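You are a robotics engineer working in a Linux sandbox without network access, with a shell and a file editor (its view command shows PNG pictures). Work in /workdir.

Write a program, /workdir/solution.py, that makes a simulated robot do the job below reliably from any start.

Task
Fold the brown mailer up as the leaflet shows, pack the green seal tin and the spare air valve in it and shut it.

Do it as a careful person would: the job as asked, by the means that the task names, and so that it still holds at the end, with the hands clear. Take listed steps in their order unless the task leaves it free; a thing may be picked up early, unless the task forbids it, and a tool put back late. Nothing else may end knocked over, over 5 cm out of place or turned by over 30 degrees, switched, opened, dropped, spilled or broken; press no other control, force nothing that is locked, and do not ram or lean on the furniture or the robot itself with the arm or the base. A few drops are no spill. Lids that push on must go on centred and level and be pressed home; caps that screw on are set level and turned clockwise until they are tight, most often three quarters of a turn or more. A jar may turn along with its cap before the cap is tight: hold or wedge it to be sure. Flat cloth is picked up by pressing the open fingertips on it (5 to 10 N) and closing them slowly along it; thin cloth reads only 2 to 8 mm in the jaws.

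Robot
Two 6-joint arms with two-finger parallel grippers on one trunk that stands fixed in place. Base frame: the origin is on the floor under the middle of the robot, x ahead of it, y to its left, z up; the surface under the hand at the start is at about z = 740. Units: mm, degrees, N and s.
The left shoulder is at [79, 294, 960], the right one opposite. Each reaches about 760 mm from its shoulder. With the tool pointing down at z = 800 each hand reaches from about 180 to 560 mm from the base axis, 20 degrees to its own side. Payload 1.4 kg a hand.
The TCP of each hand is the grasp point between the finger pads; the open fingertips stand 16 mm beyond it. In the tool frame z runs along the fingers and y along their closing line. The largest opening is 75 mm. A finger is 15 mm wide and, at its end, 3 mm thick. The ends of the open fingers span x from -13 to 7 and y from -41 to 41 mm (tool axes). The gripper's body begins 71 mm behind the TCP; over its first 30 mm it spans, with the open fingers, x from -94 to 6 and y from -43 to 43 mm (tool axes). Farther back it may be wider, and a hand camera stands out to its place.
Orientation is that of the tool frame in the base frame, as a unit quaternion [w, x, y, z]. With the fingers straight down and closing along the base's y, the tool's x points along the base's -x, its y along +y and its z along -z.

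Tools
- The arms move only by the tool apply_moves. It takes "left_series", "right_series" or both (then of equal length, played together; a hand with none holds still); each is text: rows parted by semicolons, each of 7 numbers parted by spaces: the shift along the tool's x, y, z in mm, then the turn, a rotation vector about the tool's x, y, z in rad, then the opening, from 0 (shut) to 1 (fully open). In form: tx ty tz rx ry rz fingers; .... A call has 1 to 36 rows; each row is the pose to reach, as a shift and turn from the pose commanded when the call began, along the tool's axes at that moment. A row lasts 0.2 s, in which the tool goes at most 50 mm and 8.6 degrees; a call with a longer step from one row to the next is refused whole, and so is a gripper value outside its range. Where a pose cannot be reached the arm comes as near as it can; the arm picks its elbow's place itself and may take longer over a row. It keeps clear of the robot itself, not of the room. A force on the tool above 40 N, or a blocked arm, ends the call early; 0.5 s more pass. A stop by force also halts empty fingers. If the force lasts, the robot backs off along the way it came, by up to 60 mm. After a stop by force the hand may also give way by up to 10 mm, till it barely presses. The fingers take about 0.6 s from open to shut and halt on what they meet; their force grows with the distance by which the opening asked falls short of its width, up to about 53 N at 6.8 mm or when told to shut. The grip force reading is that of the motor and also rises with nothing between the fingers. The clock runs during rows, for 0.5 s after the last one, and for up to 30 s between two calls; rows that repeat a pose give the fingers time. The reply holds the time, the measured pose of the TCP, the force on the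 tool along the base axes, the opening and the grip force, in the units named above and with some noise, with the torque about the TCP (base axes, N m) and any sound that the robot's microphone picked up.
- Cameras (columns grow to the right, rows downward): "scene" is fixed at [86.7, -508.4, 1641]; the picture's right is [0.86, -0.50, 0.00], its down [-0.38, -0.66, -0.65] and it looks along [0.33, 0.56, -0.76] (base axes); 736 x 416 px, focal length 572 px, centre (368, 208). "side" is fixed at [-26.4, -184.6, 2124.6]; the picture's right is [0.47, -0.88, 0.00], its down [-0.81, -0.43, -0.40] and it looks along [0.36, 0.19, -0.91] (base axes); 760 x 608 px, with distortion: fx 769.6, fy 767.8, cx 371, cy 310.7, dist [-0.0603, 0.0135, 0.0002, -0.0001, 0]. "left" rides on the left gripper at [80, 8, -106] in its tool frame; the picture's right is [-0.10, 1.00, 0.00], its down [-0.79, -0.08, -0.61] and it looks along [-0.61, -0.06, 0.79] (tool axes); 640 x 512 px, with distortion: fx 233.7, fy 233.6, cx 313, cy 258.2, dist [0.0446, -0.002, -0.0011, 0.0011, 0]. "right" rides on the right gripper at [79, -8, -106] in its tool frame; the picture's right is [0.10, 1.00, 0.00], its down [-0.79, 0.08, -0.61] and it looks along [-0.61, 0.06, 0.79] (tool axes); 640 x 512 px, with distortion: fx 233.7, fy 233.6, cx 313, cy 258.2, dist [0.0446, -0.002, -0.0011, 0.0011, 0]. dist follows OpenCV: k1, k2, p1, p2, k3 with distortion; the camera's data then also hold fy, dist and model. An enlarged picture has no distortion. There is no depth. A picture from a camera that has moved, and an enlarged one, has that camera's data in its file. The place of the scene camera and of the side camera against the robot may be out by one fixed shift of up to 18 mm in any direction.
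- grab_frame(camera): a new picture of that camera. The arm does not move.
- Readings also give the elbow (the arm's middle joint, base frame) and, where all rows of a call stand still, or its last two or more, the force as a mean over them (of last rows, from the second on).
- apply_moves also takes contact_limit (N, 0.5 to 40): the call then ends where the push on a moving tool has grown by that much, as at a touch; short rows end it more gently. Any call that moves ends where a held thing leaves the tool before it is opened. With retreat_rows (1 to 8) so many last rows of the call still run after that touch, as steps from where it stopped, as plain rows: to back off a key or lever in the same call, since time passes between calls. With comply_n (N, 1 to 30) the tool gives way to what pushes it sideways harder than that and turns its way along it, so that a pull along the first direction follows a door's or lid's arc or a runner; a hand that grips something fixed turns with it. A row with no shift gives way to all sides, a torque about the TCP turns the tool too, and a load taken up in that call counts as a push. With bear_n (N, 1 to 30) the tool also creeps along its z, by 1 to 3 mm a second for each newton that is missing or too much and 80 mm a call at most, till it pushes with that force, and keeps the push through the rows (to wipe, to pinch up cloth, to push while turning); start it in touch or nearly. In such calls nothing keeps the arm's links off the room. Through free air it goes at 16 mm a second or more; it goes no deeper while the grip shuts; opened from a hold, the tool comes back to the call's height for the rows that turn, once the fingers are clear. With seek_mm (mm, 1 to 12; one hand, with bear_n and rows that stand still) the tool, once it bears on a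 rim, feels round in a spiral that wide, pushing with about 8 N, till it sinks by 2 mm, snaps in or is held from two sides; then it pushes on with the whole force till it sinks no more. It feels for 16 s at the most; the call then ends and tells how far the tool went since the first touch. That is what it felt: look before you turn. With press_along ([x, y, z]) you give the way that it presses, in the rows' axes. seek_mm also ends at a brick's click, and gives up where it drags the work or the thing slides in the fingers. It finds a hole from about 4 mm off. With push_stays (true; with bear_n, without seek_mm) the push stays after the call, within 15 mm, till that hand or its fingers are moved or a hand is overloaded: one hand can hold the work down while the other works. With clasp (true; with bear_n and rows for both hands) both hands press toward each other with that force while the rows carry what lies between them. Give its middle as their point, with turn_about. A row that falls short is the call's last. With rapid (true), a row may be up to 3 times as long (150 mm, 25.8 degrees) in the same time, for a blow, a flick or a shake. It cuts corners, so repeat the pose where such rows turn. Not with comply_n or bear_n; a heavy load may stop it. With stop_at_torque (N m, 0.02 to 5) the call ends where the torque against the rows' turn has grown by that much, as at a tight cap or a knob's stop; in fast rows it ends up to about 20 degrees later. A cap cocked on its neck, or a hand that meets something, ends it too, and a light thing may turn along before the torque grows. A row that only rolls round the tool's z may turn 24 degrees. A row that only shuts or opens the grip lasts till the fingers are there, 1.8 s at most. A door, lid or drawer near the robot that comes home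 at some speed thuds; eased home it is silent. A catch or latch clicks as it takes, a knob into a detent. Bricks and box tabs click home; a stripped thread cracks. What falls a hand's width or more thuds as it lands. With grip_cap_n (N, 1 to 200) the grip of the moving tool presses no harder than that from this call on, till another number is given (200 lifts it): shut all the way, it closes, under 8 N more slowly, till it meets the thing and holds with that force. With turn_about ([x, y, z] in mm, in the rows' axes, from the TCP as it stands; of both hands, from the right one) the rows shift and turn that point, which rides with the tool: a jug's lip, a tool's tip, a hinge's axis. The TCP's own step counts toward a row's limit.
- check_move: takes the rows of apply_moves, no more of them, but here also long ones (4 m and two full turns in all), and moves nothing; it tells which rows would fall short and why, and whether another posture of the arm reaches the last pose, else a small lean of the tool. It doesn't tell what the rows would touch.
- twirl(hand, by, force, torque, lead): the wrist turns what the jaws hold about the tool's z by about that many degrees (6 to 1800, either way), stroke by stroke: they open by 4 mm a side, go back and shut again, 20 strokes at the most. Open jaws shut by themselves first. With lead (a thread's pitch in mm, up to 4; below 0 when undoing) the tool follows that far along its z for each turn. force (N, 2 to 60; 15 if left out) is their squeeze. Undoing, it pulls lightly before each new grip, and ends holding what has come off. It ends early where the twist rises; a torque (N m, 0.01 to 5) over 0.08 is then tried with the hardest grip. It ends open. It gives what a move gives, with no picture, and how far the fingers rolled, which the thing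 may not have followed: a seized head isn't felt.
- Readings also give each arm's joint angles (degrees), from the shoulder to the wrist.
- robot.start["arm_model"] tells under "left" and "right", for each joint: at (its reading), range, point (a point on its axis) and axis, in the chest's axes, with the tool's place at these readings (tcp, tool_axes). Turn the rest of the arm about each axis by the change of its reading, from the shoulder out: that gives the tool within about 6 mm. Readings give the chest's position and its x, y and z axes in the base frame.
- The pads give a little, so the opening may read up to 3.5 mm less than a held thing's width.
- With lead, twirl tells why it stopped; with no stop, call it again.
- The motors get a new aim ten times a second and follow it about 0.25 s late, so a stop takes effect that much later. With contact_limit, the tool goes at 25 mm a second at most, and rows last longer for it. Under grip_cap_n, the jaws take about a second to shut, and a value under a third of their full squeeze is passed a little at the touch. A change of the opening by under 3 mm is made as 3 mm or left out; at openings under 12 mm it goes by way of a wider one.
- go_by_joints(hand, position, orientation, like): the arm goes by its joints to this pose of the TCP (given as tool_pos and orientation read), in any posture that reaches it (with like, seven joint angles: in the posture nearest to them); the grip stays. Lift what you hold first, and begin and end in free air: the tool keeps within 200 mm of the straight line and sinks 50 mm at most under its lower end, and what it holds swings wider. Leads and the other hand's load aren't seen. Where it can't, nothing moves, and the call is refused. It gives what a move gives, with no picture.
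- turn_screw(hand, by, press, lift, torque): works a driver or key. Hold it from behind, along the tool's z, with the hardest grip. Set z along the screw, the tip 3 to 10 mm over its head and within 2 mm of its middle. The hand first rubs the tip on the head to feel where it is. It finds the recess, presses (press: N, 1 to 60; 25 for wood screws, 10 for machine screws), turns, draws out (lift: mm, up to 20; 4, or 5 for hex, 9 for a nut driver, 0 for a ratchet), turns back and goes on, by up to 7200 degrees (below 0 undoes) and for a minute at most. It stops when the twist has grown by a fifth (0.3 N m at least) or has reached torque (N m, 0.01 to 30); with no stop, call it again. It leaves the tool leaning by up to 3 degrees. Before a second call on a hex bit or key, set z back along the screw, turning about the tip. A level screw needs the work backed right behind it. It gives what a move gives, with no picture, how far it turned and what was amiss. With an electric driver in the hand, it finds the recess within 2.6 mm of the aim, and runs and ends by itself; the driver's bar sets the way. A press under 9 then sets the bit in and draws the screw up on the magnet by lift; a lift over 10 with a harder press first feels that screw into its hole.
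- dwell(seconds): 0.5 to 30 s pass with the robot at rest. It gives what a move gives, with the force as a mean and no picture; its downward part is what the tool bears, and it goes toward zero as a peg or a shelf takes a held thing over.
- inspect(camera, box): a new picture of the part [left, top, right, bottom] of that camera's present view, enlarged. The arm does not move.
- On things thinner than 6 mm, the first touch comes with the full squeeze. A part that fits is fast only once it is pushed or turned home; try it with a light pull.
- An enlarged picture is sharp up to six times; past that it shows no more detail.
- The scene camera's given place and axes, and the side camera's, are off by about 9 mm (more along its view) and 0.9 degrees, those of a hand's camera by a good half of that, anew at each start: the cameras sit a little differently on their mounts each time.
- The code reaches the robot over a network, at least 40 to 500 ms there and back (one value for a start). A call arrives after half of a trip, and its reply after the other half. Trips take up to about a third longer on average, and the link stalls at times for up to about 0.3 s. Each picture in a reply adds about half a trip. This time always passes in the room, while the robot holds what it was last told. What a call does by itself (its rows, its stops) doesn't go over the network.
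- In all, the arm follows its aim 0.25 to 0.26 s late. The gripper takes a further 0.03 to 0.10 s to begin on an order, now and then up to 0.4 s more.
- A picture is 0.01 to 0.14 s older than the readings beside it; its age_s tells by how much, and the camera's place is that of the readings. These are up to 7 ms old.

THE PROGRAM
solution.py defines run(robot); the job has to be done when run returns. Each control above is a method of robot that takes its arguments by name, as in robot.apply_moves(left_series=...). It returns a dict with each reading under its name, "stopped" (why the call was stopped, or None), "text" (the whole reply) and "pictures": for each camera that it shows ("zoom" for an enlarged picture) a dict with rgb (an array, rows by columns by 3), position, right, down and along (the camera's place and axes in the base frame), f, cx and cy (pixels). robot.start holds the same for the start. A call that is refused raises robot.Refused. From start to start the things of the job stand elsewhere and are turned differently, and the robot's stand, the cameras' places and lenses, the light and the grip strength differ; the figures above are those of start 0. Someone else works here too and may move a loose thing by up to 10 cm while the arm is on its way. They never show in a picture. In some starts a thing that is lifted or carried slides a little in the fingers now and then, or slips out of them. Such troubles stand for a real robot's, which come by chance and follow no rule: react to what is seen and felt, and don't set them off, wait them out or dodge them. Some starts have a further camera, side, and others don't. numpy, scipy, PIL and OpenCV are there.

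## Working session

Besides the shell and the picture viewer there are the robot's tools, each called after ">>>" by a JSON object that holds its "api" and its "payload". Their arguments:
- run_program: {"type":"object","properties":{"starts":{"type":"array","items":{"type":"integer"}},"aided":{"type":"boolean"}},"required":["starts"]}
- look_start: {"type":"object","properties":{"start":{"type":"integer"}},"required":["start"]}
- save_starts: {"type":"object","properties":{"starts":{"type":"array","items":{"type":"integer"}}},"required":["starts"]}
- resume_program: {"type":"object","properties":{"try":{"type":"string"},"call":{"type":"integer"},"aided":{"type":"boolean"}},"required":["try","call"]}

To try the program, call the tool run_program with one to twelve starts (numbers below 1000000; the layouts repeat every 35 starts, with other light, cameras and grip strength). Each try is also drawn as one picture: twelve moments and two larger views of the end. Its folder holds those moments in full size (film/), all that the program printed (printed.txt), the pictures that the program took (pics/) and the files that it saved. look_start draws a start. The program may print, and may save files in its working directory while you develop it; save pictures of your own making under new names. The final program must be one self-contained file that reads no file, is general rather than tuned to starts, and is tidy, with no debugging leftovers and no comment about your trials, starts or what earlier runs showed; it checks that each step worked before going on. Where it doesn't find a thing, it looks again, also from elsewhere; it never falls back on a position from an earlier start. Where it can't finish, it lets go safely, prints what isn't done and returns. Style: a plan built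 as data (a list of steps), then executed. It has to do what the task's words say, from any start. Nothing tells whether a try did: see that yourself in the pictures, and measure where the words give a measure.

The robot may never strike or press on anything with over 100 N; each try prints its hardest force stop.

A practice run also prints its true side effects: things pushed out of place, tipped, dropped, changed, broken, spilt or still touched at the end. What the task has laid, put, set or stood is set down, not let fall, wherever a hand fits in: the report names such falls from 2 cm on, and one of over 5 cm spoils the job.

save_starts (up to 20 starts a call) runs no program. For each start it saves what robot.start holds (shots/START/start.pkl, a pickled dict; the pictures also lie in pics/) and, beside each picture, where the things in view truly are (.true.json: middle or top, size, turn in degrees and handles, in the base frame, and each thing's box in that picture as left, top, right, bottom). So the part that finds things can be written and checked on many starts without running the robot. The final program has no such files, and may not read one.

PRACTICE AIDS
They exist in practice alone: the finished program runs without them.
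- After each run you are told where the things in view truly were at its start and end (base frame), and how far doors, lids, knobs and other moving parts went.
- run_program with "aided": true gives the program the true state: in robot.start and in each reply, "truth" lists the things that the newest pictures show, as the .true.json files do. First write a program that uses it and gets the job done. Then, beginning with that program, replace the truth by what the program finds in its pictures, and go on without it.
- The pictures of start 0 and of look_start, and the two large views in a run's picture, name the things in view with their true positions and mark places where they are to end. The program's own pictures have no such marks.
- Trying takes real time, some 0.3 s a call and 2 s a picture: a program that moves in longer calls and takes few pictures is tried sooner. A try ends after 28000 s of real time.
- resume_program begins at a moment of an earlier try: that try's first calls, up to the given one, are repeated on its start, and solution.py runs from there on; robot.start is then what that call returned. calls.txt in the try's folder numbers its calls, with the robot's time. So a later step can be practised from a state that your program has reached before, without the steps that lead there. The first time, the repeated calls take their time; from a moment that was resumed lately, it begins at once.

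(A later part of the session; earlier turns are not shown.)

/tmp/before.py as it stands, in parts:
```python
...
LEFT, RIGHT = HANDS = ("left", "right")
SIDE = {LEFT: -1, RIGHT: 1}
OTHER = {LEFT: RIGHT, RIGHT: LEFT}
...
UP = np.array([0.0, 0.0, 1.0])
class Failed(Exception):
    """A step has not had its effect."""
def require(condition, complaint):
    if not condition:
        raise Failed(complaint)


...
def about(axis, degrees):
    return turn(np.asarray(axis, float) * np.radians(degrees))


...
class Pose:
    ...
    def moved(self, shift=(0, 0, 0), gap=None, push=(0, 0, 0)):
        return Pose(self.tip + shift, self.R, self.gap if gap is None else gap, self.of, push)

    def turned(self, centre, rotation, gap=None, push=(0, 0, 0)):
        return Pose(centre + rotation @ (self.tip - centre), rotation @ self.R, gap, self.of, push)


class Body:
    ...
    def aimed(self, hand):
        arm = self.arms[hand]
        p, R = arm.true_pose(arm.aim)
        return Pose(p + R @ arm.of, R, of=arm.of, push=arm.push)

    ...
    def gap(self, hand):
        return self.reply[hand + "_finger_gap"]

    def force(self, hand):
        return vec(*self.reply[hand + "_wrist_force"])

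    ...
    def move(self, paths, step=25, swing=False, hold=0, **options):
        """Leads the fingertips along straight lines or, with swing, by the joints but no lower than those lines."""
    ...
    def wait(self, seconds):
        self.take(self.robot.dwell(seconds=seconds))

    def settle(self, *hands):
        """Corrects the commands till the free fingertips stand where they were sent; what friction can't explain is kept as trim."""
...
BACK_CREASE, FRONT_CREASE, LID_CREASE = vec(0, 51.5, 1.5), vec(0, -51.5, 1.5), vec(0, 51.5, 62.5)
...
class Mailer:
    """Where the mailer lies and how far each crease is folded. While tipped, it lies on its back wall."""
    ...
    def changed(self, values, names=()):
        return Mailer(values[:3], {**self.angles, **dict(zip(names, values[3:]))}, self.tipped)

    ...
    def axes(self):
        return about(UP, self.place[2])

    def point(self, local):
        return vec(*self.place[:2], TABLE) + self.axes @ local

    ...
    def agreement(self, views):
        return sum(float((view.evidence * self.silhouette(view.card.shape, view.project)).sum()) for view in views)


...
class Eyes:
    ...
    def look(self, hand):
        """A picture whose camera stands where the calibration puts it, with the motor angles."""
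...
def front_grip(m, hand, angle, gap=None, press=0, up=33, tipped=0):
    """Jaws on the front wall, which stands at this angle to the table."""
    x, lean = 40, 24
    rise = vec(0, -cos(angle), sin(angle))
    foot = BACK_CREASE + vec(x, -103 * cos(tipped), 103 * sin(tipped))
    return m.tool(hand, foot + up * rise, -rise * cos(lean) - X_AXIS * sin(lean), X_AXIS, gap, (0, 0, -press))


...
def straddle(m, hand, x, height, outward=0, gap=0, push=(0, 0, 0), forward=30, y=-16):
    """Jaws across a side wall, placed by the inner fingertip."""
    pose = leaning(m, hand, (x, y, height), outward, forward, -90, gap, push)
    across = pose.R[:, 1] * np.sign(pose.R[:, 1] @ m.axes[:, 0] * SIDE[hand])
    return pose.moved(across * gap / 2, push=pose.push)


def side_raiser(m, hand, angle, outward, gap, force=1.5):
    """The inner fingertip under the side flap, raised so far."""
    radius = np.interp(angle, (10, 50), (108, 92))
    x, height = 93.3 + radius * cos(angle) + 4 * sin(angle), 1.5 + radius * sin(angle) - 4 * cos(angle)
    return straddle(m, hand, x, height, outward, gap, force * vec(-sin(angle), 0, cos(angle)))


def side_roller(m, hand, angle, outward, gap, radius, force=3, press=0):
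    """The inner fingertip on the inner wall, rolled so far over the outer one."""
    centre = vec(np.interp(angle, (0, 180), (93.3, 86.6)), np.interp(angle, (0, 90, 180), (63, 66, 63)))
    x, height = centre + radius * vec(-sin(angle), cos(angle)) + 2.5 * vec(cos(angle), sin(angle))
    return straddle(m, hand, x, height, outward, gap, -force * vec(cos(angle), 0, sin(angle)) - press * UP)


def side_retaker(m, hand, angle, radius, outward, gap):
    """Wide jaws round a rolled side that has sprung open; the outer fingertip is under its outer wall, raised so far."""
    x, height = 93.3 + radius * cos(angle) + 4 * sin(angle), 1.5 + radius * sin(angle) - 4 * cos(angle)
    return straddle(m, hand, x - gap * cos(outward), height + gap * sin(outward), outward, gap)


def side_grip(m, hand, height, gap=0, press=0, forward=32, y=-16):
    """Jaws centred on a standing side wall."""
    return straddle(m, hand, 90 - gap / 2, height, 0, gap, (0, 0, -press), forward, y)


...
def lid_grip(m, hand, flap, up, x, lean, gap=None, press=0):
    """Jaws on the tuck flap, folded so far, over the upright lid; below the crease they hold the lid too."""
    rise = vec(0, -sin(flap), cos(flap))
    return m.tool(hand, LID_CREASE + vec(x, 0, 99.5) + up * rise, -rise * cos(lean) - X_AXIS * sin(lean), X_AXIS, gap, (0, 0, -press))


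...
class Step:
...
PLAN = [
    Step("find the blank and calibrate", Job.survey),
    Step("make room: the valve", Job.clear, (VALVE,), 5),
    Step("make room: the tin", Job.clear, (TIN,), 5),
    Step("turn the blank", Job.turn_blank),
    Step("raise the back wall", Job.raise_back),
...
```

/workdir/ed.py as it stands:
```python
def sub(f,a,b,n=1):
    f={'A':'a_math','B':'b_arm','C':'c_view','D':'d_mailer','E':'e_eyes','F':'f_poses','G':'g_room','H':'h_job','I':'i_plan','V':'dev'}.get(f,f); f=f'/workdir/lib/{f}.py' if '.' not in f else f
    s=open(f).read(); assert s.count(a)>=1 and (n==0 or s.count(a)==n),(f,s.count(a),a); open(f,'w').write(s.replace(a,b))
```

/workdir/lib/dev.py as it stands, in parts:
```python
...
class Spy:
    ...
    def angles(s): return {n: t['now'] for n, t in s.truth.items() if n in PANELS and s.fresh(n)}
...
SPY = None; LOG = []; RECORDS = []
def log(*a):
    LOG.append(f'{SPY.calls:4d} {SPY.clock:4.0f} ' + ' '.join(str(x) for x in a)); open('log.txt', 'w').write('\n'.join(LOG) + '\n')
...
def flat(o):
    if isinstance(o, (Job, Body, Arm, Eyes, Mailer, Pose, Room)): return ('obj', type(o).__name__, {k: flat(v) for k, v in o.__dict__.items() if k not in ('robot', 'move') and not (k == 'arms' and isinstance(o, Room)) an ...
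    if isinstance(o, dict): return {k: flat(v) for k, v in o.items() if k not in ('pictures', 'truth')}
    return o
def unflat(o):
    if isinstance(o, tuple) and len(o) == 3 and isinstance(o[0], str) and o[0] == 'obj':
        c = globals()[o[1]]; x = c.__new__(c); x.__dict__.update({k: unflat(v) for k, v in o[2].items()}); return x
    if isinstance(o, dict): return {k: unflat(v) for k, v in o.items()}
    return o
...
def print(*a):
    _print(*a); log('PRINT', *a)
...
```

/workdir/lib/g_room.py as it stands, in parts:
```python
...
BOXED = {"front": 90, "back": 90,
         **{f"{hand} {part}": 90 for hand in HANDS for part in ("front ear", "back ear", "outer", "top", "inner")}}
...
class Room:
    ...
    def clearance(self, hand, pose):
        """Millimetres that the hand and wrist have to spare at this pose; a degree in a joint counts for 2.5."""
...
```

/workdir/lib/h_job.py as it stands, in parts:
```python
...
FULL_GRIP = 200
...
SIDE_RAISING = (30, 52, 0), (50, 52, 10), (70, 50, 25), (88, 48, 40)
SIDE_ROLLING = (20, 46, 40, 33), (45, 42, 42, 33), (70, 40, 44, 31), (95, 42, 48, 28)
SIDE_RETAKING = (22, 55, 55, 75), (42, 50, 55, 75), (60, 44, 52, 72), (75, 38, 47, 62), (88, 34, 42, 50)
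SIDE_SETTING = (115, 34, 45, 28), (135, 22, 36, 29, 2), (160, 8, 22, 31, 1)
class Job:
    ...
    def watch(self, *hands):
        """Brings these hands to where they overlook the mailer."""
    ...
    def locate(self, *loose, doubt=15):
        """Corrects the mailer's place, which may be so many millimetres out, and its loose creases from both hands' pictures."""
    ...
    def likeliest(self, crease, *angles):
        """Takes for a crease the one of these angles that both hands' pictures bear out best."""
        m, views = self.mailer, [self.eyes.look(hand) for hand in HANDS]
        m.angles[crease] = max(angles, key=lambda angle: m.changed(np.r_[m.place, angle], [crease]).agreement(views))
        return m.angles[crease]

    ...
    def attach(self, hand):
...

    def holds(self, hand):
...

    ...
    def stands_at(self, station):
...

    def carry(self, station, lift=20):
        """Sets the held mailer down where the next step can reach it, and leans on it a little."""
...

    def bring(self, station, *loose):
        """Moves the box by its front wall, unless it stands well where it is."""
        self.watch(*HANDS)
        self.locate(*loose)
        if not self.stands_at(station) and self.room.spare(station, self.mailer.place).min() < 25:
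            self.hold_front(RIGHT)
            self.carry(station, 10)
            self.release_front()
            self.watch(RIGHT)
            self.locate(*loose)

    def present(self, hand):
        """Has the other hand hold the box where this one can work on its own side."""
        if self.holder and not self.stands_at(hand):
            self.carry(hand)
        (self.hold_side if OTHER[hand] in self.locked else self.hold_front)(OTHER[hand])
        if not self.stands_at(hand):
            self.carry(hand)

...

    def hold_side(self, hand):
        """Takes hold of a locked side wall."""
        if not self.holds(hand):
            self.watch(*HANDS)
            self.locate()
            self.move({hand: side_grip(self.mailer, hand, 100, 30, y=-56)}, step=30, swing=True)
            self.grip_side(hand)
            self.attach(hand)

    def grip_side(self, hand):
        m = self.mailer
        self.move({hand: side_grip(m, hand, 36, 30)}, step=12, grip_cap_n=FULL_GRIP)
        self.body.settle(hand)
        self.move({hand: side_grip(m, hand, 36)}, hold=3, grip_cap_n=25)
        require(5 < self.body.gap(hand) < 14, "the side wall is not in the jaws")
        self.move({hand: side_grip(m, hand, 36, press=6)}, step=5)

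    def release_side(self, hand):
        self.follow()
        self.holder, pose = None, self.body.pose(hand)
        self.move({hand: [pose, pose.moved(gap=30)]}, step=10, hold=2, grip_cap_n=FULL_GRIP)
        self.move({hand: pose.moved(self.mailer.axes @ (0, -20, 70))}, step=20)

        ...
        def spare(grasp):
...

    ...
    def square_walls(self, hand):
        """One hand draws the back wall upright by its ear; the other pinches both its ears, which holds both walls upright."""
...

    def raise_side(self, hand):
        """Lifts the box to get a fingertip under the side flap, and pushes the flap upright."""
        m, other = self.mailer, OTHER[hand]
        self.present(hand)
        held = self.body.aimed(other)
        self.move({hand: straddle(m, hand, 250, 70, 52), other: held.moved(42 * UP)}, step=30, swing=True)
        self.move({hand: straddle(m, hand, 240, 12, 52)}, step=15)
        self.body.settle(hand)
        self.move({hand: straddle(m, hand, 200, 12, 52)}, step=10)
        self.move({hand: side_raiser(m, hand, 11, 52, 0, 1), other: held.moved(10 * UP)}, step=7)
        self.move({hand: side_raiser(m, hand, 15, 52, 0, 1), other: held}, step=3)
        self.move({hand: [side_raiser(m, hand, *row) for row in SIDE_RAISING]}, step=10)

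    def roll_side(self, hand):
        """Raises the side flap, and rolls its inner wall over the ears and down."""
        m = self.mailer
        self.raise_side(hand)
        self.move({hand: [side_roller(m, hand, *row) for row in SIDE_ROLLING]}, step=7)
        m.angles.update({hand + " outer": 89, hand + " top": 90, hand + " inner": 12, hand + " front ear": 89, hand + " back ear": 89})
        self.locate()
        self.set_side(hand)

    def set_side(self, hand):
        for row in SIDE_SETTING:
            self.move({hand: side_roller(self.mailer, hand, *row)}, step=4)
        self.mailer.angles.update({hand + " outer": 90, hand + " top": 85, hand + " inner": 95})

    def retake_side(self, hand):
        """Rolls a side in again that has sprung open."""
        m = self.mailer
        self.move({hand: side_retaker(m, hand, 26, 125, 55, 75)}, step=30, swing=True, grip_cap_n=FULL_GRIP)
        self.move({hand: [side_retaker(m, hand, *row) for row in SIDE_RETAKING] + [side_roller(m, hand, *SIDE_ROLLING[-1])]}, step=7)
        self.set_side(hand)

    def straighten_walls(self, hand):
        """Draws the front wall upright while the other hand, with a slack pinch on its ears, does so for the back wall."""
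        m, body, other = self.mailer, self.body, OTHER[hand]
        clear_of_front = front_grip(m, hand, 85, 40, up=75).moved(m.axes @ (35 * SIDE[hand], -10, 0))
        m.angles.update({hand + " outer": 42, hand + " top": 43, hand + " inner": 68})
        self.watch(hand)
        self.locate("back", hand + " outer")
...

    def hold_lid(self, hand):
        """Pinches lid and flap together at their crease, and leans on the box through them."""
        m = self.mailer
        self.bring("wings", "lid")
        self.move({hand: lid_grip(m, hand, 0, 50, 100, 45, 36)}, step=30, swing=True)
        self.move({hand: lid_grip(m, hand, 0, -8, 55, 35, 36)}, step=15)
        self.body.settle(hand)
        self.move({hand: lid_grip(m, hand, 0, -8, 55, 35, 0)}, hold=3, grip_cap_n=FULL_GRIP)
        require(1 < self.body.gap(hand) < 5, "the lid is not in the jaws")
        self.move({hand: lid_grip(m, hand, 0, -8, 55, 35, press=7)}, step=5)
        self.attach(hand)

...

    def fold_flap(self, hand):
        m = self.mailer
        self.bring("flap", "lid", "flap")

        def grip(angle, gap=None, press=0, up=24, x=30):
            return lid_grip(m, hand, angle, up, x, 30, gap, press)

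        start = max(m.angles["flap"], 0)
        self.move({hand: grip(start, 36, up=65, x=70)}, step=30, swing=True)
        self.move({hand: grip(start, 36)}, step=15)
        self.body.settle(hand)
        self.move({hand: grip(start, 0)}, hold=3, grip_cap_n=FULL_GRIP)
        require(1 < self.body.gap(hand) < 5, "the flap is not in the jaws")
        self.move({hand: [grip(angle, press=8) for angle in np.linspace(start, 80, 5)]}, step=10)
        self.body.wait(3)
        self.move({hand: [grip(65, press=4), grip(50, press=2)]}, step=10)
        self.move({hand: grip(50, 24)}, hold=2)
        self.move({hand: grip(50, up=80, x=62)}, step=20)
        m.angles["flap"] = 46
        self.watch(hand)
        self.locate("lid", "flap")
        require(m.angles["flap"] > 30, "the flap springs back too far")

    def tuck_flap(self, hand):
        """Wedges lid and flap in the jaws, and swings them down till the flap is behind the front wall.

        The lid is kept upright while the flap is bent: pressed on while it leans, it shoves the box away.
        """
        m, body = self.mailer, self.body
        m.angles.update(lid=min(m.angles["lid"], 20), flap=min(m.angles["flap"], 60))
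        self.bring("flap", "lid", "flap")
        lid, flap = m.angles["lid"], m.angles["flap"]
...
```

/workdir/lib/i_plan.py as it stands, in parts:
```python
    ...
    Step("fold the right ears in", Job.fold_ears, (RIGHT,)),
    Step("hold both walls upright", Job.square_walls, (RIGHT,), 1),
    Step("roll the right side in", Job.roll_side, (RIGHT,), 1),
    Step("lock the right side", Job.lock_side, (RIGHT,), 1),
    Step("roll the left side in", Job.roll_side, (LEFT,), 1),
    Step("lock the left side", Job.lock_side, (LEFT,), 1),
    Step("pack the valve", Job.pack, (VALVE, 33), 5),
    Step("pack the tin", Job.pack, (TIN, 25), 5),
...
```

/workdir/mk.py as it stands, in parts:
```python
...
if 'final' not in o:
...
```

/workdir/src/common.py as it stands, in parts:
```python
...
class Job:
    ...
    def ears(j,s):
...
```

View /workdir/v/s.png

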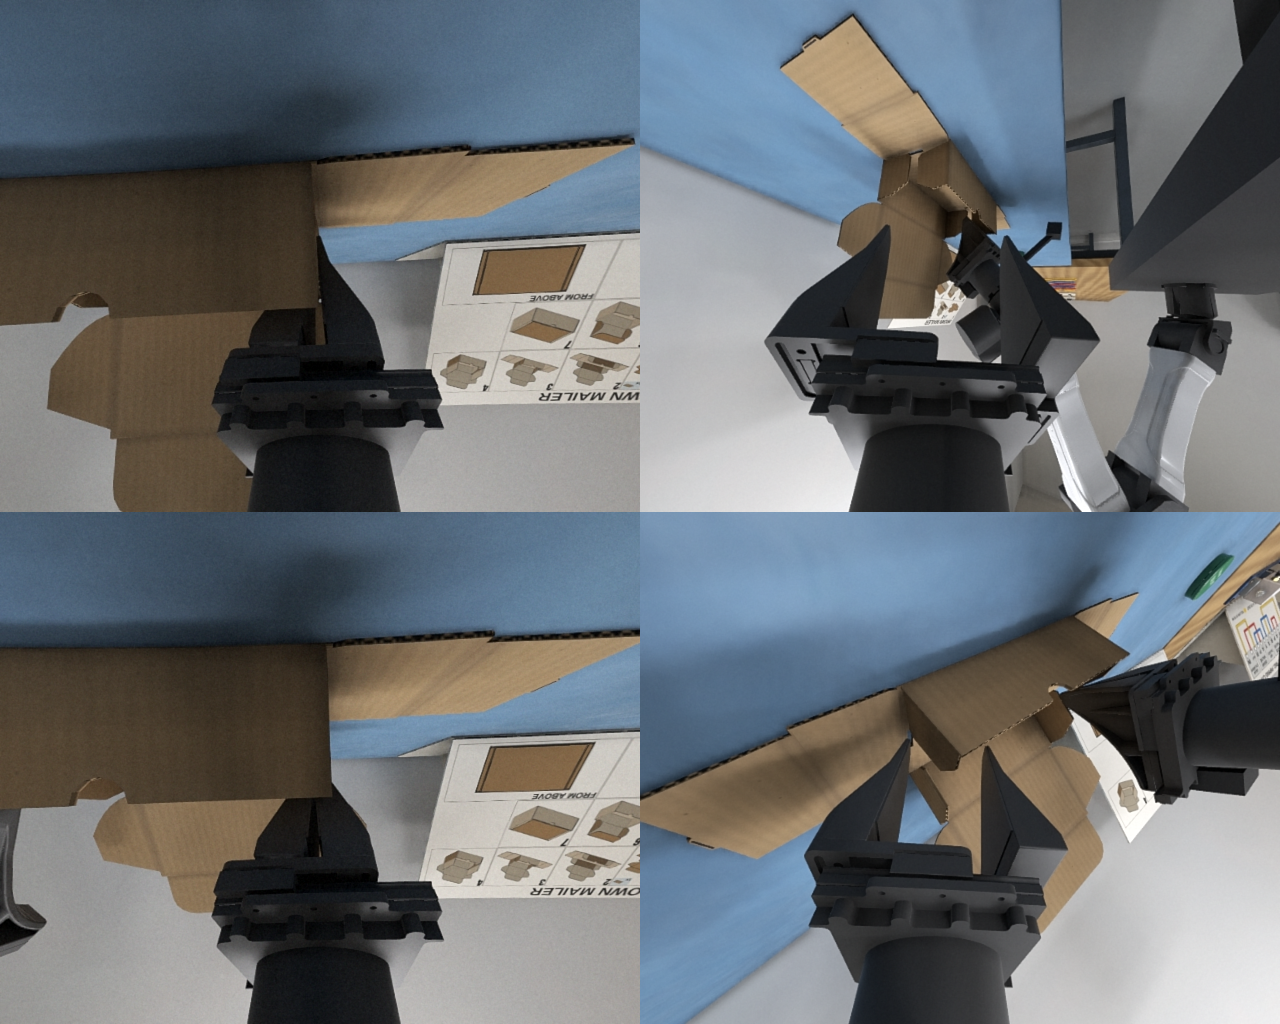

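```bash
cd /workdir; cat lib/g_room.py; cat x/t.py x/e.py; cat ed.py; grep -n "== 1[5-8]" -A8 runs/155_start84/log.txt | head -60
```

```text
# ---------------------------------------------------------------- where to work

STAND_FRONT, STAND_TOP, COLUMN_RADIUS = 150, 860, 62
HAND_BALLS = vec((80, 0, -122, 20), (-75, 40, -65, 25), (-75, -40, -65, 25), (-15, 40, -65, 22), (-15, -40, -65, 22), (0, 0, 5, 12))
WALLS_UP = {"front": 90, "back": 60}
BOXED = {"front": 90, "back": 90,
         **{f"{hand} {part}": 90 for hand in HANDS for part in ("front ear", "back ear", "outer", "top", "inner")}}


def blank_poses(m):
    return {LEFT: [lifter(m, -130, 5, 45), lifter_on_arc(m, 20, 150, 65, lean=10), lifter_on_arc(m, 12, 182, 18, gap=70),
                   lifter_on_arc(m, 36, pitch=37, gap=70), lifter(m, -180, 150, 10),
                   lifter_on_arc(m, 45, 105, 55, lean=15), lifter_on_arc(m, 133, 66, 12, lean=15)],
            RIGHT: [back_pin(m, 3), back_pin(m, 130, y=150, lean=25),
                    front_grip(m, RIGHT, 80, up=100, tipped=80), front_grip(m, RIGHT, 147)]}


def holding_poses(m, hand):
    return [front_grip(m, hand, 91), front_grip(m, hand, 78), ear_grip(m, hand, 10, 17) if hand == LEFT else side_grip(m, hand, 36)]


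def side_poses(m, hand):
    return [leaning(m, hand, (170, 92, 22), 48, 10, -90), leaning(m, hand, (150, 48, 30), 48, 38, 5),
            ear_pusher(m, hand, -1, 0, 12, 0, 37, 36), ear_pusher(m, hand, -1, 140, 0, 0, 37, 36),
            ear_pusher(m, hand, 1, 145, 21, 9, 31, 28), straddle(m, hand, 250, 70, 52), straddle(m, hand, 240, 14, 52),
            side_raiser(m, hand, 88, 48, 40), side_grip(m, hand, 100, 30, y=-56)]


def wing_poses(m, hand):
    return [wing_pusher(m, hand, 0, 90, 28), wing_pusher(m, hand, 0), wing_pusher(m, hand, 160),
            lid_grip(m, hand, 0, -8, 55, 35), lid_grip(m, hand, 0, 50, 100, 45),
            packer(m, hand, 30, -30, 92), packer(m, hand, 30, -7, 11), over_box(m, hand, -20, -18, 125, 0)]


# Name -> (the place wished for, the least distance from the table's edge, the mailer's shape, the hands' farthest poses).
STATIONS = {
    "blank": ((410, -45, 183), 85, {}, blank_poses),
    LEFT: ((415, -130, -89), 80, WALLS_UP, lambda m: {LEFT: side_poses(m, LEFT), RIGHT: holding_poses(m, RIGHT)}),
    RIGHT: ((415, -5, -90), 80, WALLS_UP,
            lambda m: {RIGHT: side_poses(m, RIGHT) + [ear_grip(m, RIGHT, 9, 90, 44, back=60)], LEFT: holding_poses(m, LEFT)}),
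    "wings": ((415, -5, -89), 80, BOXED, lambda m: {hand: wing_poses(m, hand) for hand in HANDS}),
    "flap": ((435, -35, -108), 80, BOXED,
             lambda m: {RIGHT: [lid_grip(m, RIGHT, 80, 24, 30, 30), roof_grip(m, RIGHT, 0, 46, 44, above=25)]}),
}


class Room:
    """What the arms have to mind: the table's edge, the leaflet, the robot's stand and their own limits."""

    def __init__(self, arms, edge, corner, facing):
        self.arms, self.edge, self.corner = arms, edge, corner
        self.leaflet_axes = about(UP, facing) @ about((0, 1, 0), LEAFLET_LEAN)

    def leaflet_gap(self, points):
        depth, along, up = ((points - self.corner) @ self.leaflet_axes).T
        return np.linalg.norm([np.minimum(depth, 0), np.minimum(along, 0), np.maximum(up - LEAFLET_HEIGHT, 0)], axis=0) - np.maximum(
            np.minimum(depth, along), 0)

    def clearance(self, hand, pose):
        """Millimetres that the hand and wrist have to spare at this pose; a degree in a joint counts for 2.5."""
        arm = self.arms[hand]
        q = arm.solve(pose.p, pose.R)
        (_, _, forearm, wrist), _ = arm.chain(q)
        housing = wrist - 60 * (level(q[0]) * cos(q[1:4].sum()) - UP * sin(q[1:4].sum()))
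        balls = np.r_[pose.p + HAND_BALLS[:, :3] @ pose.R.T, [wrist, housing, forearm]]
        radii = np.r_[HAND_BALLS[:, 3], 30, 35, 42]
        stand = np.minimum(np.maximum(balls[:, 0] - STAND_FRONT - 10, balls[:, 2] - STAND_TOP),
                           np.linalg.norm((balls - arm.shoulder)[:, :2], axis=1) - COLUMN_RADIUS)
        joints = 2.5 * min((q - JOINT_LOW).min(), (JOINT_HIGH - q).min())
        stretch = 2 * (UPPER_ARM + FOREARM) * (1 - cos((q[2] - ELBOW_BEND) / 2))
        return min(joints, stretch, (self.leaflet_gap(balls) - radii).min(), 2 * (stand - radii)[:len(HAND_BALLS)].min())

    def spare(self, name, place):
        """The clearances of the mailer and the hands when it stands here for the work of this station."""
        _, inset, angles, poses = STATIONS[name]
        m = Mailer(place, angles)
        hands = [self.clearance(hand, pose) for hand, each in poses(m).items() for pose in each]
        rim = m.outline()[0]
        return vec(*hands, self.leaflet_gap(rim).min() + 10,
                   10 + 2 * (rim[:, 0].min() - STAND_FRONT), 40 + 2 * (place[0] - self.edge - inset))

    def station(self, name):
        """The place nearest to the wished one that leaves enough to spare."""
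        wish = vec(*STATIONS[name][0])

        def shortfalls(place):
            return np.r_[np.maximum(40 - self.spare(name, place), 0), (place - wish) * (0.15, 0.08, 0.5)]

        starts = [wish + (x, y, yaw) for x in (0, -45) for y in (0, -110, 45) for yaw in (0, 6)]
        start = min(starts, key=lambda place: np.linalg.norm(shortfalls(place)))
        return least_squares(shortfalls, start, x_scale=(20, 20, 4), max_nfev=12).x


# generic tracer: set T=(functions), TH=(hands), TNM=(angle names), SPLIT, CAM
T=(); TH=HANDS; TNM=(); SPLIT=True; CAM='scene'
def tr(tag):
    b, m = JOB.body, JOB.mailer
    SPY.grab_frame(camera=CAM)
    F = lambda h: (vec(*b.reply[h + '_wrist_force']) @ m.axes).round().astype(int)
    if 'gauge' not in JOB.__dict__: JOB.gauge = m.place - SPY.place(m.tipped); JOB.gauge[2] = wrap(JOB.gauge[2])
    P = Mailer(SPY.place(m.tipped)); P.place += JOB.__dict__.get('gauge', 0)
    log(tag, *[f"{h[0]}{P.local(b.pose(h).tip).round().astype(int)} lag{(b.lag(h) @ m.axes).round().astype(int)} F{F(h)} g{b.gap(h):.0f}" for h in TH],
        *[f"{abbr(n)}={SPY.truth[n]['now']:.0f}" + ('' if SPY.fresh(n) else '?') for n in TNM if n in SPY.truth], 'd', m.local(P.point((0, 0, 0)))[:2].round().astype(int), f"{wrap(P.place[2] - m.place[2]):.0f}", f"t{SPY.truth['brown mailer']['tilt']}" if not m.tipped and SPY.truth['brown mailer']['tilt'] > 1 else '')
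def move_split(self, paths, *a, **k):
    c = caller()
    if not (c and c.split(':')[0] in T and inspect.currentframe().f_back.f_code.co_name != 'settle'): return _move(self, paths, *a, **k)
    paths = {h: p if isinstance(p, list) else [p] for h, p in paths.items()}; n = max(map(len, paths.values()))
    if not SPLIT or n == 1:
        _move(self, paths, *a, **k); return tr(c[-4:])
    for i in range(n):
        _move(self, {h: p[min(i, len(p) - 1)] for h, p in paths.items()}, *a, **(k if i == n - 1 else {**k, 'hold': 0})); tr(f'{c[-4:]}.{i}')
Body.move = move_split
T=('raise_side','fold_flap','stroke_side'); TH=HANDS; TNM=('lid','flap','right outer'); CAM='scene'; SPLIT=False
def tr(tag):
    b, m = JOB.body, JOB.mailer
    F = lambda h: (vec(*b.reply[h + '_wrist_force']) @ m.axes).round().astype(int)
    log(tag, *[f"{h[0]}{m.local(b.pose(h).tip).round().astype(int)} lag{(b.lag(h) @ m.axes).round().astype(int)} F{F(h)} g{b.gap(h):.0f}" for h in TH])
def sub(f,a,b,n=1):
    f={'A':'a_math','B':'b_arm','C':'c_view','D':'d_mailer','E':'e_eyes','F':'f_poses','G':'g_room','H':'h_job','I':'i_plan','V':'dev'}.get(f,f); f=f'/workdir/lib/{f}.py' if '.' not in f else f
    s=open(f).read(); assert s.count(a)>=1 and (n==0 or s.count(a)==n),(f,s.count(a),a); open(f,'w').write(s.replace(a,b))
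88: 400  687 == 15 fold the right wing
89- 402  687  loc bring:1178 [416  16 -84] err [ 7 -3  0]   mis 0.03 BAD
90: 421  728 == 16 fold the left wing
91- 423  728  loc bring:1178 [416  16 -84] err [ 7 -3  0]   mis 0.02 BAD
92: 440  770 == 17 fold the tuck flap
93- 442  770  loc bring:1178 [418  17 -84] err [ 8 -3 -1]   mis 0.02 BAD
94- 444  770  loc hold_front:1200 [418  17 -84] err [ 7 -3 -1]   mis 0.02 BAD
95- 454  783  loc hold_front:1210 [416  17 -84] err [ 4 -3  0] front=89 tilt 3 mis 0.03 
96- 458  788  loc carry:1173 [ 437    2 -106] err [ 2 -3  0] front=89 tilt 3 mis 0.02 
97- 464  794  loc bring:1184 [ 437    2 -106] err [ 7 -3  0] front=89 flap=1(+3)  mis 0.02 BAD
98- 465  798 1826 l[-141 -151  151] lag[-1  3  1] F[ 1 -2  1] g75 r[ 67  52 227] lag[-3  4  0] F[ 4 -5 -2] g36
99- 466  799 1827 l[-141 -151  151] lag[-1  3  1] F[ 2 -2  1] g75 r[ 30  53 186] lag[0 2 0] F[ 6 -6 -1] g36
100- 471  804 1829 l[-141 -151  151] lag[-1  3  1] F[ 1 -1  1] g75 r[ 29  52 188] lag[-1  2  2] F[ 3 -3  0] g2
```

```bash
cd /workdir; cat L.py; sed -n 100,112p runs/155_start84/log.txt; cat > /tmp/c.py <<'E'
exec(open('/workdir/L.py').read())
import glob,pickle
exec(open('/workdir/lib/dev.py').read().split("def flat(o)")[1].join(["def flat(o)",""]).split("def checkpoint")[0])
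for f in sorted(glob.glob('/workdir/runs/15[25]_*/ck_17.pkl')+glob.glob('/workdir/runs/142_*/ck_17.pkl')):
    J=unflat(pickle.load(open(f,'rb'))[1]); J.room.arms=J.body.arms
    out=[]
    for n in ('wings','flap'):
        m=Mailer(J.stations[n],BOXED)
        out+= [n,J.stations[n].round(),[round(J.room.clearance(LEFT,p)) for p in (side_grip(m,LEFT,36),side_grip(m,LEFT,100,30,y=-56),side_grip(m,LEFT,40,forward=20),front_grip(m,LEFT,88))], round(J.room.spare('flap',m.place).min())]
    print(f.split('/')[-2],*out)
E
python3 /tmp/c.py
```

```text
# development: loads the library
import glob,pickle,json,sys,time
exec(compile(''.join(open(f).read() for f in sorted(glob.glob('/workdir/lib/[a-z]_*.py')) if f[13] <= (sys.argv and globals().get('UPTO','z'))),'lib','exec'))
np.set_printoptions(precision=1,suppress=True,linewidth=200)
def shot(n):
    s=pickle.load(open(f'/workdir/shots/{n}/start.pkl','rb')); T={}
    for f in glob.glob(f'/workdir/shots/{n}/pics/*.true.json'):
        for t in json.load(open(f))['things']: T[t['name']]=t
    return s,T
 471  804 1829 l[-141 -151  151] lag[-1  3  1] F[ 1 -1  1] g75 r[ 29  52 188] lag[-1  2  2] F[ 3 -3  0] g2
 472  808 1831 l[-141 -151  151] lag[-1  3  1] F[ 2 -1  0] g75 r[ 32  25 164] lag[ 2 -3 -2] F[-2  0  9] g2
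 474  814 1833 l[-141 -151  151] lag[-1  3  1] F[0 0 0] g75 r[ 29  32 179] lag[-1 -1  1] F[-1  0  0] g2
 475  815 1834 l[-141 -151  151] lag[-1  3  1] F[ 1 -1  0] g75 r[ 29  32 179] lag[-1 -1  1] F[ 1  0 -3] g24
 476  817 1835 l[-141 -151  151] lag[-1  3  1] F[ 0 -1  0] g75 r[ 61  -8 215] lag[-1  2  1] F[-5  3  0] g24
 477  819 1837 l[-141 -151  151] lag[-1  3  1] F[ 0 -1  0] g75 r[194 -29 150] lag[2 2 0] F[-3  4  1] g75
 479  819  loc fold_flap:1838 [ 442    4 -106] err [ 5 -5  0] flap=44(+0)  mis 0.03 
 479  819 PRINT DONE 819s
142_start21 wings [409.  -7. -87.] [120, 68, 150, 143] 16 flap [ 437.  -19. -110.] [147, 133, 149, 99] 40
142_start24 wings [394.  -5. -85.] [99, 68, 136, 132] 12 flap [ 437.  -19. -110.] [147, 133, 149, 99] 40
142_start26 wings [407. -10. -87.] [121, 68, 150, 143] 15 flap [ 437.  -19. -110.] [140, 133, 123, 99] 40
142_start27 wings [384.  21. -82.] [69, 68, 106, 115] 16 flap [ 437.  -19. -110.] [53, 103, 44, 72] 40
142_start29 wings [415.  -5. -89.] [122, 71, 154, 146] 19 flap [ 437.  -19. -110.] [135, 133, 116, 99] 40
142_start30 wings [415.  -5. -89.] [122, 71, 154, 146] 19 flap [ 437.  -19. -110.] [147, 133, 149, 99] 40
142_start31 wings [415.  -5. -89.] [122, 71, 154, 146] 19 flap [ 437.  -19. -110.] [147, 133, 133, 99] 40
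142_start34 wings [387.  13. -83.] [79, 68, 116, 120] 15 flap [ 437.  -19. -110.] [86, 131, 79, 92] 40
152_start100 wings [415.  -5. -89.] [122, 71, 154, 146] 19 flap [ 437.  -19. -110.] [147, 133, 149, 99] 40
152_start70 wings [415.  -5. -89.] [122, 71, 154, 146] 19 flap [ 437.  -19. -110.] [147, 133, 149, 99] 40
152_start71 wings [415.  -5. -89.] [122, 71, 154, 146] 19 flap [ 437.  -19. -110.] [147, 133, 131, 99] 40
152_start72 wings [372.  33. -80.] [41, 68, 78, 104] 16 flap [ 437.  -19. -110.] [53, 112, 39, 81] 40
152_start73 wings [415.  -5. -89.] [122, 71, 154, 146] 19 flap [ 437.  -19. -110.] [137, 133, 123, 99] 40
152_start80 wings [419.  -5. -89.] [124, 79, 155, 149] 20 flap [ 437.  -19. -110.] [147, 133, 149, 99] 40
152_start88 wings [408.  -2. -86.] [118, 68, 144, 140] 17 flap [ 437.  -19. -110.] [92, 133, 73, 99] 40
152_start89 wings [392.  -1. -84.] [93, 68, 130, 129] 13 flap [ 437.  -19. -110.] [87, 133, 69, 99] 40
152_start92 wings [415.  -5. -89.] [122, 71, 154, 146] 19 flap [ 437.  -19. -110.] [147, 133, 149, 99] 40
152_start93 wings [382.  28. -81.] [65, 68, 101, 111] 18 flap [ 437.  -19. -110.] [123, 133, 122, 99] 40
152_start95 wings [415.  -5. -89.] [122, 71, 154, 146] 19 flap [ 437.  -19. -110.] [147, 133, 149, 99] 40
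152_start98 wings [409.  -5. -86.] [119, 68, 149, 141] 17 flap [ 437.  -19. -110.] [135, 133, 126, 99] 40
155_start123 wings [408.  -2. -86.] [118, 68, 144, 140] 17 flap [ 437.  -19. -110.] [92, 133, 73, 99] 40
155_start79 wings [415.  -5. -89.] [122, 71, 154, 146] 19 flap [ 437.  -19. -110.] [147, 133, 149, 99] 40
155_start84 wings [412.  -5. -87.] [120, 68, 138, 143] 18 flap [ 432.  -16. -110.] [101, 129, 81, 100] 40
```

```bash
cd /workdir; cp -r lib lib_154; cat > /tmp/e.py <<'E'
from ed import sub
s=open('/workdir/lib/h_job.py').read()
def between(a,b): 
    i=s.index(a); return s[i:s.index(b,i)]
sub('H', between('    def bring(self','    def present('), '''    def bring(self, station, *loose):
        """Moves the box by its left wall, unless it stands well where it is."""
        self.watch(*HANDS)
        self.locate(*loose)
        if not self.stands_at(station) and self.room.spare(station, self.mailer.place).min() < 25:
            self.hold_side(LEFT)
            self.carry(station, 10)
            self.release_side(LEFT)
            self.watch(LEFT)
            self.locate(*loose)

''')
sub('H', between('    def hold_side(self','    def release_side('), '''    def hold_side(self, hand):
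        """Takes hold of a locked side wall."""
        if self.holds(hand):
            return
        m = self.mailer
        self.watch(*HANDS)
        self.locate()
        self.move({hand: side_grip(m, hand, 100, 30, y=-56)}, step=30, swing=True)
        self.move({hand: side_grip(m, hand, 36, 30)}, step=12, grip_cap_n=FULL_GRIP)
        self.body.settle(hand)
        self.move({hand: side_grip(m, hand, 36)}, hold=3, grip_cap_n=25)
        require(5 < self.body.gap(hand) < 14, "the side wall is not in the jaws")
        self.move({hand: side_grip(m, hand, 36, press=6)}, step=5)
        self.attach(hand)

''')
sub('H', between('    def raise_side(self','    def hold_lid('), '''    def raise_side(self, hand):
        """Lifts the box to get a fingertip under the side flap, and pushes the flap upright."""
        m, other = self.mailer, OTHER[hand]
        if not self.holder:
            self.watch(*HANDS)
            self.locate("back", hand + " outer")
            if not self.locked:
                self.square_walls(hand)
        self.present(hand)
        held = self.body.aimed(other)
        self.move({hand: straddle(m, hand, 250, 70, 52), other: held.moved(42 * UP)}, step=30, swing=True)
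        self.move({hand: straddle(m, hand, 240, 12, 52)}, step=15)
        self.body.settle(hand)
        self.move({hand: straddle(m, hand, 200, 12, 52)}, step=10)
        self.move({hand: side_raiser(m, hand, 11, 52, 0, 1), other: held.moved(10 * UP)}, step=7)
        self.move({hand: side_raiser(m, hand, 15, 52, 0, 1), other: held}, step=3)
        self.move({hand: [side_raiser(m, hand, *row) for row in SIDE_RAISING]}, step=10)
        require(self.body.gap(other) > 1, "the mailer has slipped")
        require(self.likeliest(hand + " outer", 0, 40, 85) == 85, "the side flap has not come up")

    def roll_side(self, hand):
        """Rolls the inner wall of the raised side over the ears."""
        m = self.mailer
        self.move({hand: [side_roller(m, hand, *row) for row in SIDE_ROLLING]}, step=7)
        m.angles.update({hand + " outer": 89, hand + " top": 90, hand + " inner": 12, hand + " front ear": 89, hand + " back ear": 89})
        self.locate()

    def retake_side(self, hand):
        """Lets a side that has not locked spring open, and rolls it over the ears again."""
        m = self.mailer
        self.leave_side(hand)
        m.angles.update({hand + " outer": 42, hand + " top": 43, hand + " inner": 68})
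        self.watch(hand)
        self.locate("back", hand + " outer")
        if not self.locked:
            self.straighten_walls(hand)
        self.move({hand: side_retaker(m, hand, 26, 125, 55, 75)}, step=30, swing=True, grip_cap_n=FULL_GRIP)
        self.move({hand: [side_retaker(m, hand, *row) for row in SIDE_RETAKING] + [side_roller(m, hand, *SIDE_ROLLING[-1])]}, step=7)

    def straighten_walls(self, hand):
        """Draws the front wall upright while the other hand, with a slack pinch on its ears, does so for the back wall."""
        m, body, other = self.mailer, self.body, OTHER[hand]
        clear_of_front = front_grip(m, hand, 85, 40, up=75).moved(m.axes @ (35 * SIDE[hand], -10, 0))
        self.move({hand: clear_of_front}, step=35, swing=True)
        self.move({hand: front_grip(m, hand, 85, 40)}, step=15)
        body.settle(hand)
        self.move({hand: front_grip(m, hand, 85, 0)}, hold=2, grip_cap_n=FULL_GRIP)
        require(1 < body.gap(hand) < 5, "the front wall is not in the jaws")
        self.move({other: body.aimed(other)}, hold=3, grip_cap_n=4)
        upright = about(m.axes[:, 0], max(0, 87.5 - m.angles["back"]))
        self.move({hand: front_grip(m, hand, 90, press=6),
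                   other: body.aimed(other).turned(m.point(BACK_CREASE), upright, push=(0, 0, -3))}, step=2, hold=3)
        self.move({other: body.aimed(other)}, hold=3, grip_cap_n=FULL_GRIP)
        self.move({hand: [body.pose(hand), body.pose(hand).moved(gap=40)]}, hold=2)
        self.move({hand: clear_of_front}, step=15)
        m.angles["front"] = 88
        self.watch(hand)
        self.locate("back")

    def stroke_side(self, hand, clicks):
        """Squeezes the inner wall against the outer one and strokes it down in a slackening grip, till a new click is heard."""
        m, body = self.mailer, self.body

        def grip(height, gap=0, press=0):
            return side_grip(m, hand, height, gap, press, 30, -12)

        for _ in range(5):
            self.move({hand: grip(31, 20)}, step=5, hold=1, grip_cap_n=FULL_GRIP)
            self.move({hand: grip(35)}, step=2, hold=3)
            if body.gap(hand) < 12:
                break
        require(6 < body.gap(hand) < 12, "the inner wall does not come up to the outer one")
        height = 32
        for squeeze in (16, 10, 7, 4):
            if body.clicks == clicks:
                height -= np.clip((28 - body.force(hand)[2]) / 4, 0, 4)
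                self.move({hand: grip(height, press=7)}, step=1.5, hold=3, grip_cap_n=squeeze)

    def open_on_side(self, hand):
        self.move({hand: self.body.pose(hand).moved(gap=max(30, self.body.gap(hand)))}, hold=3, grip_cap_n=FULL_GRIP)

    def leave_side(self, hand):
        self.move({hand: self.body.aimed(hand).moved(self.mailer.axes @ (0, -42, 75))}, step=20)

    def lock_side(self, hand):
        """Rolls the raised side in and clicks it home. Its tab finds the slot only while the front and back walls stand upright."""
        m, clicks = self.mailer, self.body.clicks
        for roll in (self.roll_side, *3 * [self.retake_side]):
            try:
                roll(hand)
                for row in SIDE_SETTING:
                    self.move({hand: side_roller(m, hand, *row)}, step=4)
                for _ in range(2):
                    if self.body.clicks == clicks:
                        self.stroke_side(hand, clicks)
                        self.open_on_side(hand)
            except Failed as trouble:
                print(f"locking the {hand} side: {trouble}")
                self.open_on_side(hand)
            if self.body.clicks > clicks:
                break
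        else:
            raise Failed("the side wall's tab has not clicked")
        m.angles.update({"front": 89, "back": 90, hand + " outer": 90, hand + " top": 85, hand + " inner": 95})
        self.locked.append(hand)
        self.leave_side(hand)
        self.release_side(OTHER[hand])

''')
sub('H', between('    def fold_flap(self','    def tuck_flap('), '''    def fold_flap(self, hand):
        """Creases the tuck flap over the upright lid, while the other hand keeps the box from sliding and tipping."""
        m, other = self.mailer, OTHER[hand]
        self.bring("flap", "lid", "flap")
        self.hold_side(other)

        def grip(angle, gap=None, press=0, up=24, x=30, lid=0):
            pose = lid_grip(m, hand, angle, up, x, 30)
            return pose.turned(m.point(LID_CREASE), about(m.axes[:, 0], lid), gap, (0, 0, -press))

        lid, start = m.angles["lid"], max(m.angles["flap"], 0)
        self.move({hand: grip(start, 36, up=65, x=70, lid=lid)}, step=30, swing=True)
        self.move({hand: grip(start, 36, lid=lid)}, step=15)
        self.body.settle(hand)
        self.move({hand: grip(start, 0, lid=lid)}, hold=3, grip_cap_n=FULL_GRIP)
        require(1 < self.body.gap(hand) < 5, "the flap is not in the jaws")
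        self.move({hand: [grip(angle, press=5) for angle in np.linspace(start, 80, 5)]}, step=10)
        self.body.wait(3)
        self.move({hand: [grip(65, press=4), grip(50, press=2)]}, step=10)
        self.move({hand: grip(50, 24)}, hold=2)
        self.move({hand: grip(50, up=80, x=62)}, step=20)
        self.release_side(other)
        m.angles.update(lid=lid / 2, flap=46)
        self.watch(*HANDS)
        self.locate("lid", "flap")
        require(m.angles["flap"] > 30, "the flap springs back too far")

''')
sub('I','''    Step("hold both walls upright", Job.square_walls, (RIGHT,), 1),
    Step("roll the right side in", Job.roll_side, (RIGHT,), 1),
    Step("lock the right side", Job.lock_side, (RIGHT,), 1),
    Step("roll the left side in", Job.roll_side, (LEFT,), 1),
    Step("lock the left side", Job.lock_side, (LEFT,), 1),
''','''    Step("hold both walls upright", Job.square_walls, (RIGHT,)),
    Step("raise the right side", Job.raise_side, (RIGHT,), 4),
    Step("roll the right side in and lock it", Job.lock_side, (RIGHT,), 1),
    Step("raise the left side", Job.raise_side, (LEFT,), 4),
    Step("roll the left side in and lock it", Job.lock_side, (LEFT,), 1),
''')
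E
python3 -c "exec(open('/tmp/e.py').read())"; grep -n "grip_side\|set_side" lib/*.py; ls runs | grep "^15[25]"; cat sm.py
```

```text
152_start100
152_start70
152_start71
152_start72
152_start73
152_start80
152_start88
152_start89
152_start92
152_start93
152_start95
152_start98
155_start123
155_start79
155_start84
# usage: sm.py RUN : the troubles of each try
import sys,glob,re
for d in sorted(glob.glob(f'runs/{sys.argv[1]}*')):
    L=open(d+'/log.txt').read().split('\n'); out=[]; step=''
    for l in L:
        l=re.sub(r' +',' ',l).replace('[ ','[').strip()
        if ' == ' in l: step=l.split(' == ')[1].split()[0]+'@'+l.split()[0]; continue
        if any(k in l for k in ('STOP','PRINT','SHORT','LIMIT','FITFAIL','thud','crack')) or ('BAD' in l and len(sys.argv)>2):
            l=re.sub(r' [LR][FB]E=(89|9[012])| [LR]O=90| [LR]T=8\d(\(.\d+\))?| [LR]I=(9\d|10\d)| \(the readings.*| [0-9.]+s','',l)
            out.append(f'  [{step}] {l[:170]}')
    print(d.split('/')[1],f"bad {sum('BAD' in l for l in L)}"); print('\n'.join(out[:int(sys.argv[2]) if len(sys.argv)>2 else 8]))
```

```bash
cd /workdir; cat > /tmp/e.py <<'E'
from ed import sub
sub('H','''hand + " back ear": 89})
        self.locate()

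    def retake''','''hand + " back ear": 89})
        with suppress(Failed):
            self.locate()

    def retake''')
E
python3 -c "exec(open('/tmp/e.py').read())"; cat > x/inj.py <<'E'

# fault injection
_done = set()
def once(key):
    if key in _done: return False
    _done.add(key); log('INJECT', key); return True
_straddle = straddle; _high = [0]
def straddle(m, hand, x, height, *a, **k): return _straddle(m, hand, x, height + (_high[0] if x > 150 else 0), *a, **k)
_raise = Job.raise_side
def raise_inj(self, hand):
    _high[0] = 50 if once('raise' + hand) else 0
    try: _raise(self, hand)
    finally: _high[0] = 0
_stroke = Job.stroke_side
def stroke_inj(self, hand, clicks):
    if once('stroke' + hand): raise Failed('injected')
    _stroke(self, hand, clicks)
Job.stroke_side = stroke_inj
_lk = Job.likeliest
def lk(self, crease, *angles):
    m, views = self.mailer, [self.eyes.look(hand) for hand in HANDS]
    sc = [m.changed(np.r_[m.place, a], [crease]).agreement(views) for a in angles]
    m.angles[crease] = angles[int(np.argmax(sc))]
    log('  likeliest', crease, angles, np.round(np.array(sc) - max(sc)), 'true', SPY.truth.get(crease, {}).get('now')); return m.angles[crease]
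Job.likeliest = lk
_ff = Job.fold_flap
def ff_inj(self, hand):
    if once('flap'):
        m = self.mailer; self.bring("flap", "lid", "flap")
        self.move({hand: lid_grip(m, hand, 0, 50, 100, 45, 36)}, step=30, swing=True)
        self.move({hand: lid_grip(m, hand, 0, -8, 55, 35, 36)}, step=15)
        self.move({hand: lid_grip(m, hand, 0, -8, 55, 35, 0)}, hold=3, grip_cap_n=FULL_GRIP)
        p = lid_grip(m, hand, 0, -8, 55, 35)
        self.move({hand: [p.turned(m.point(LID_CREASE), about(m.axes[:, 0], a), push=(0, 0, -4)) for a in (15, 30, 45, 57, 40, 25)]}, step=10)
        raise Failed('injected')
    _ff(self, hand)
for s in PLAN:
    if s.action is _raise: s.action = raise_inj
    if s.action is _ff: s.action = ff_inj
E
python3 mk.py extra=x/inj.py
```

```text
(no output)
```

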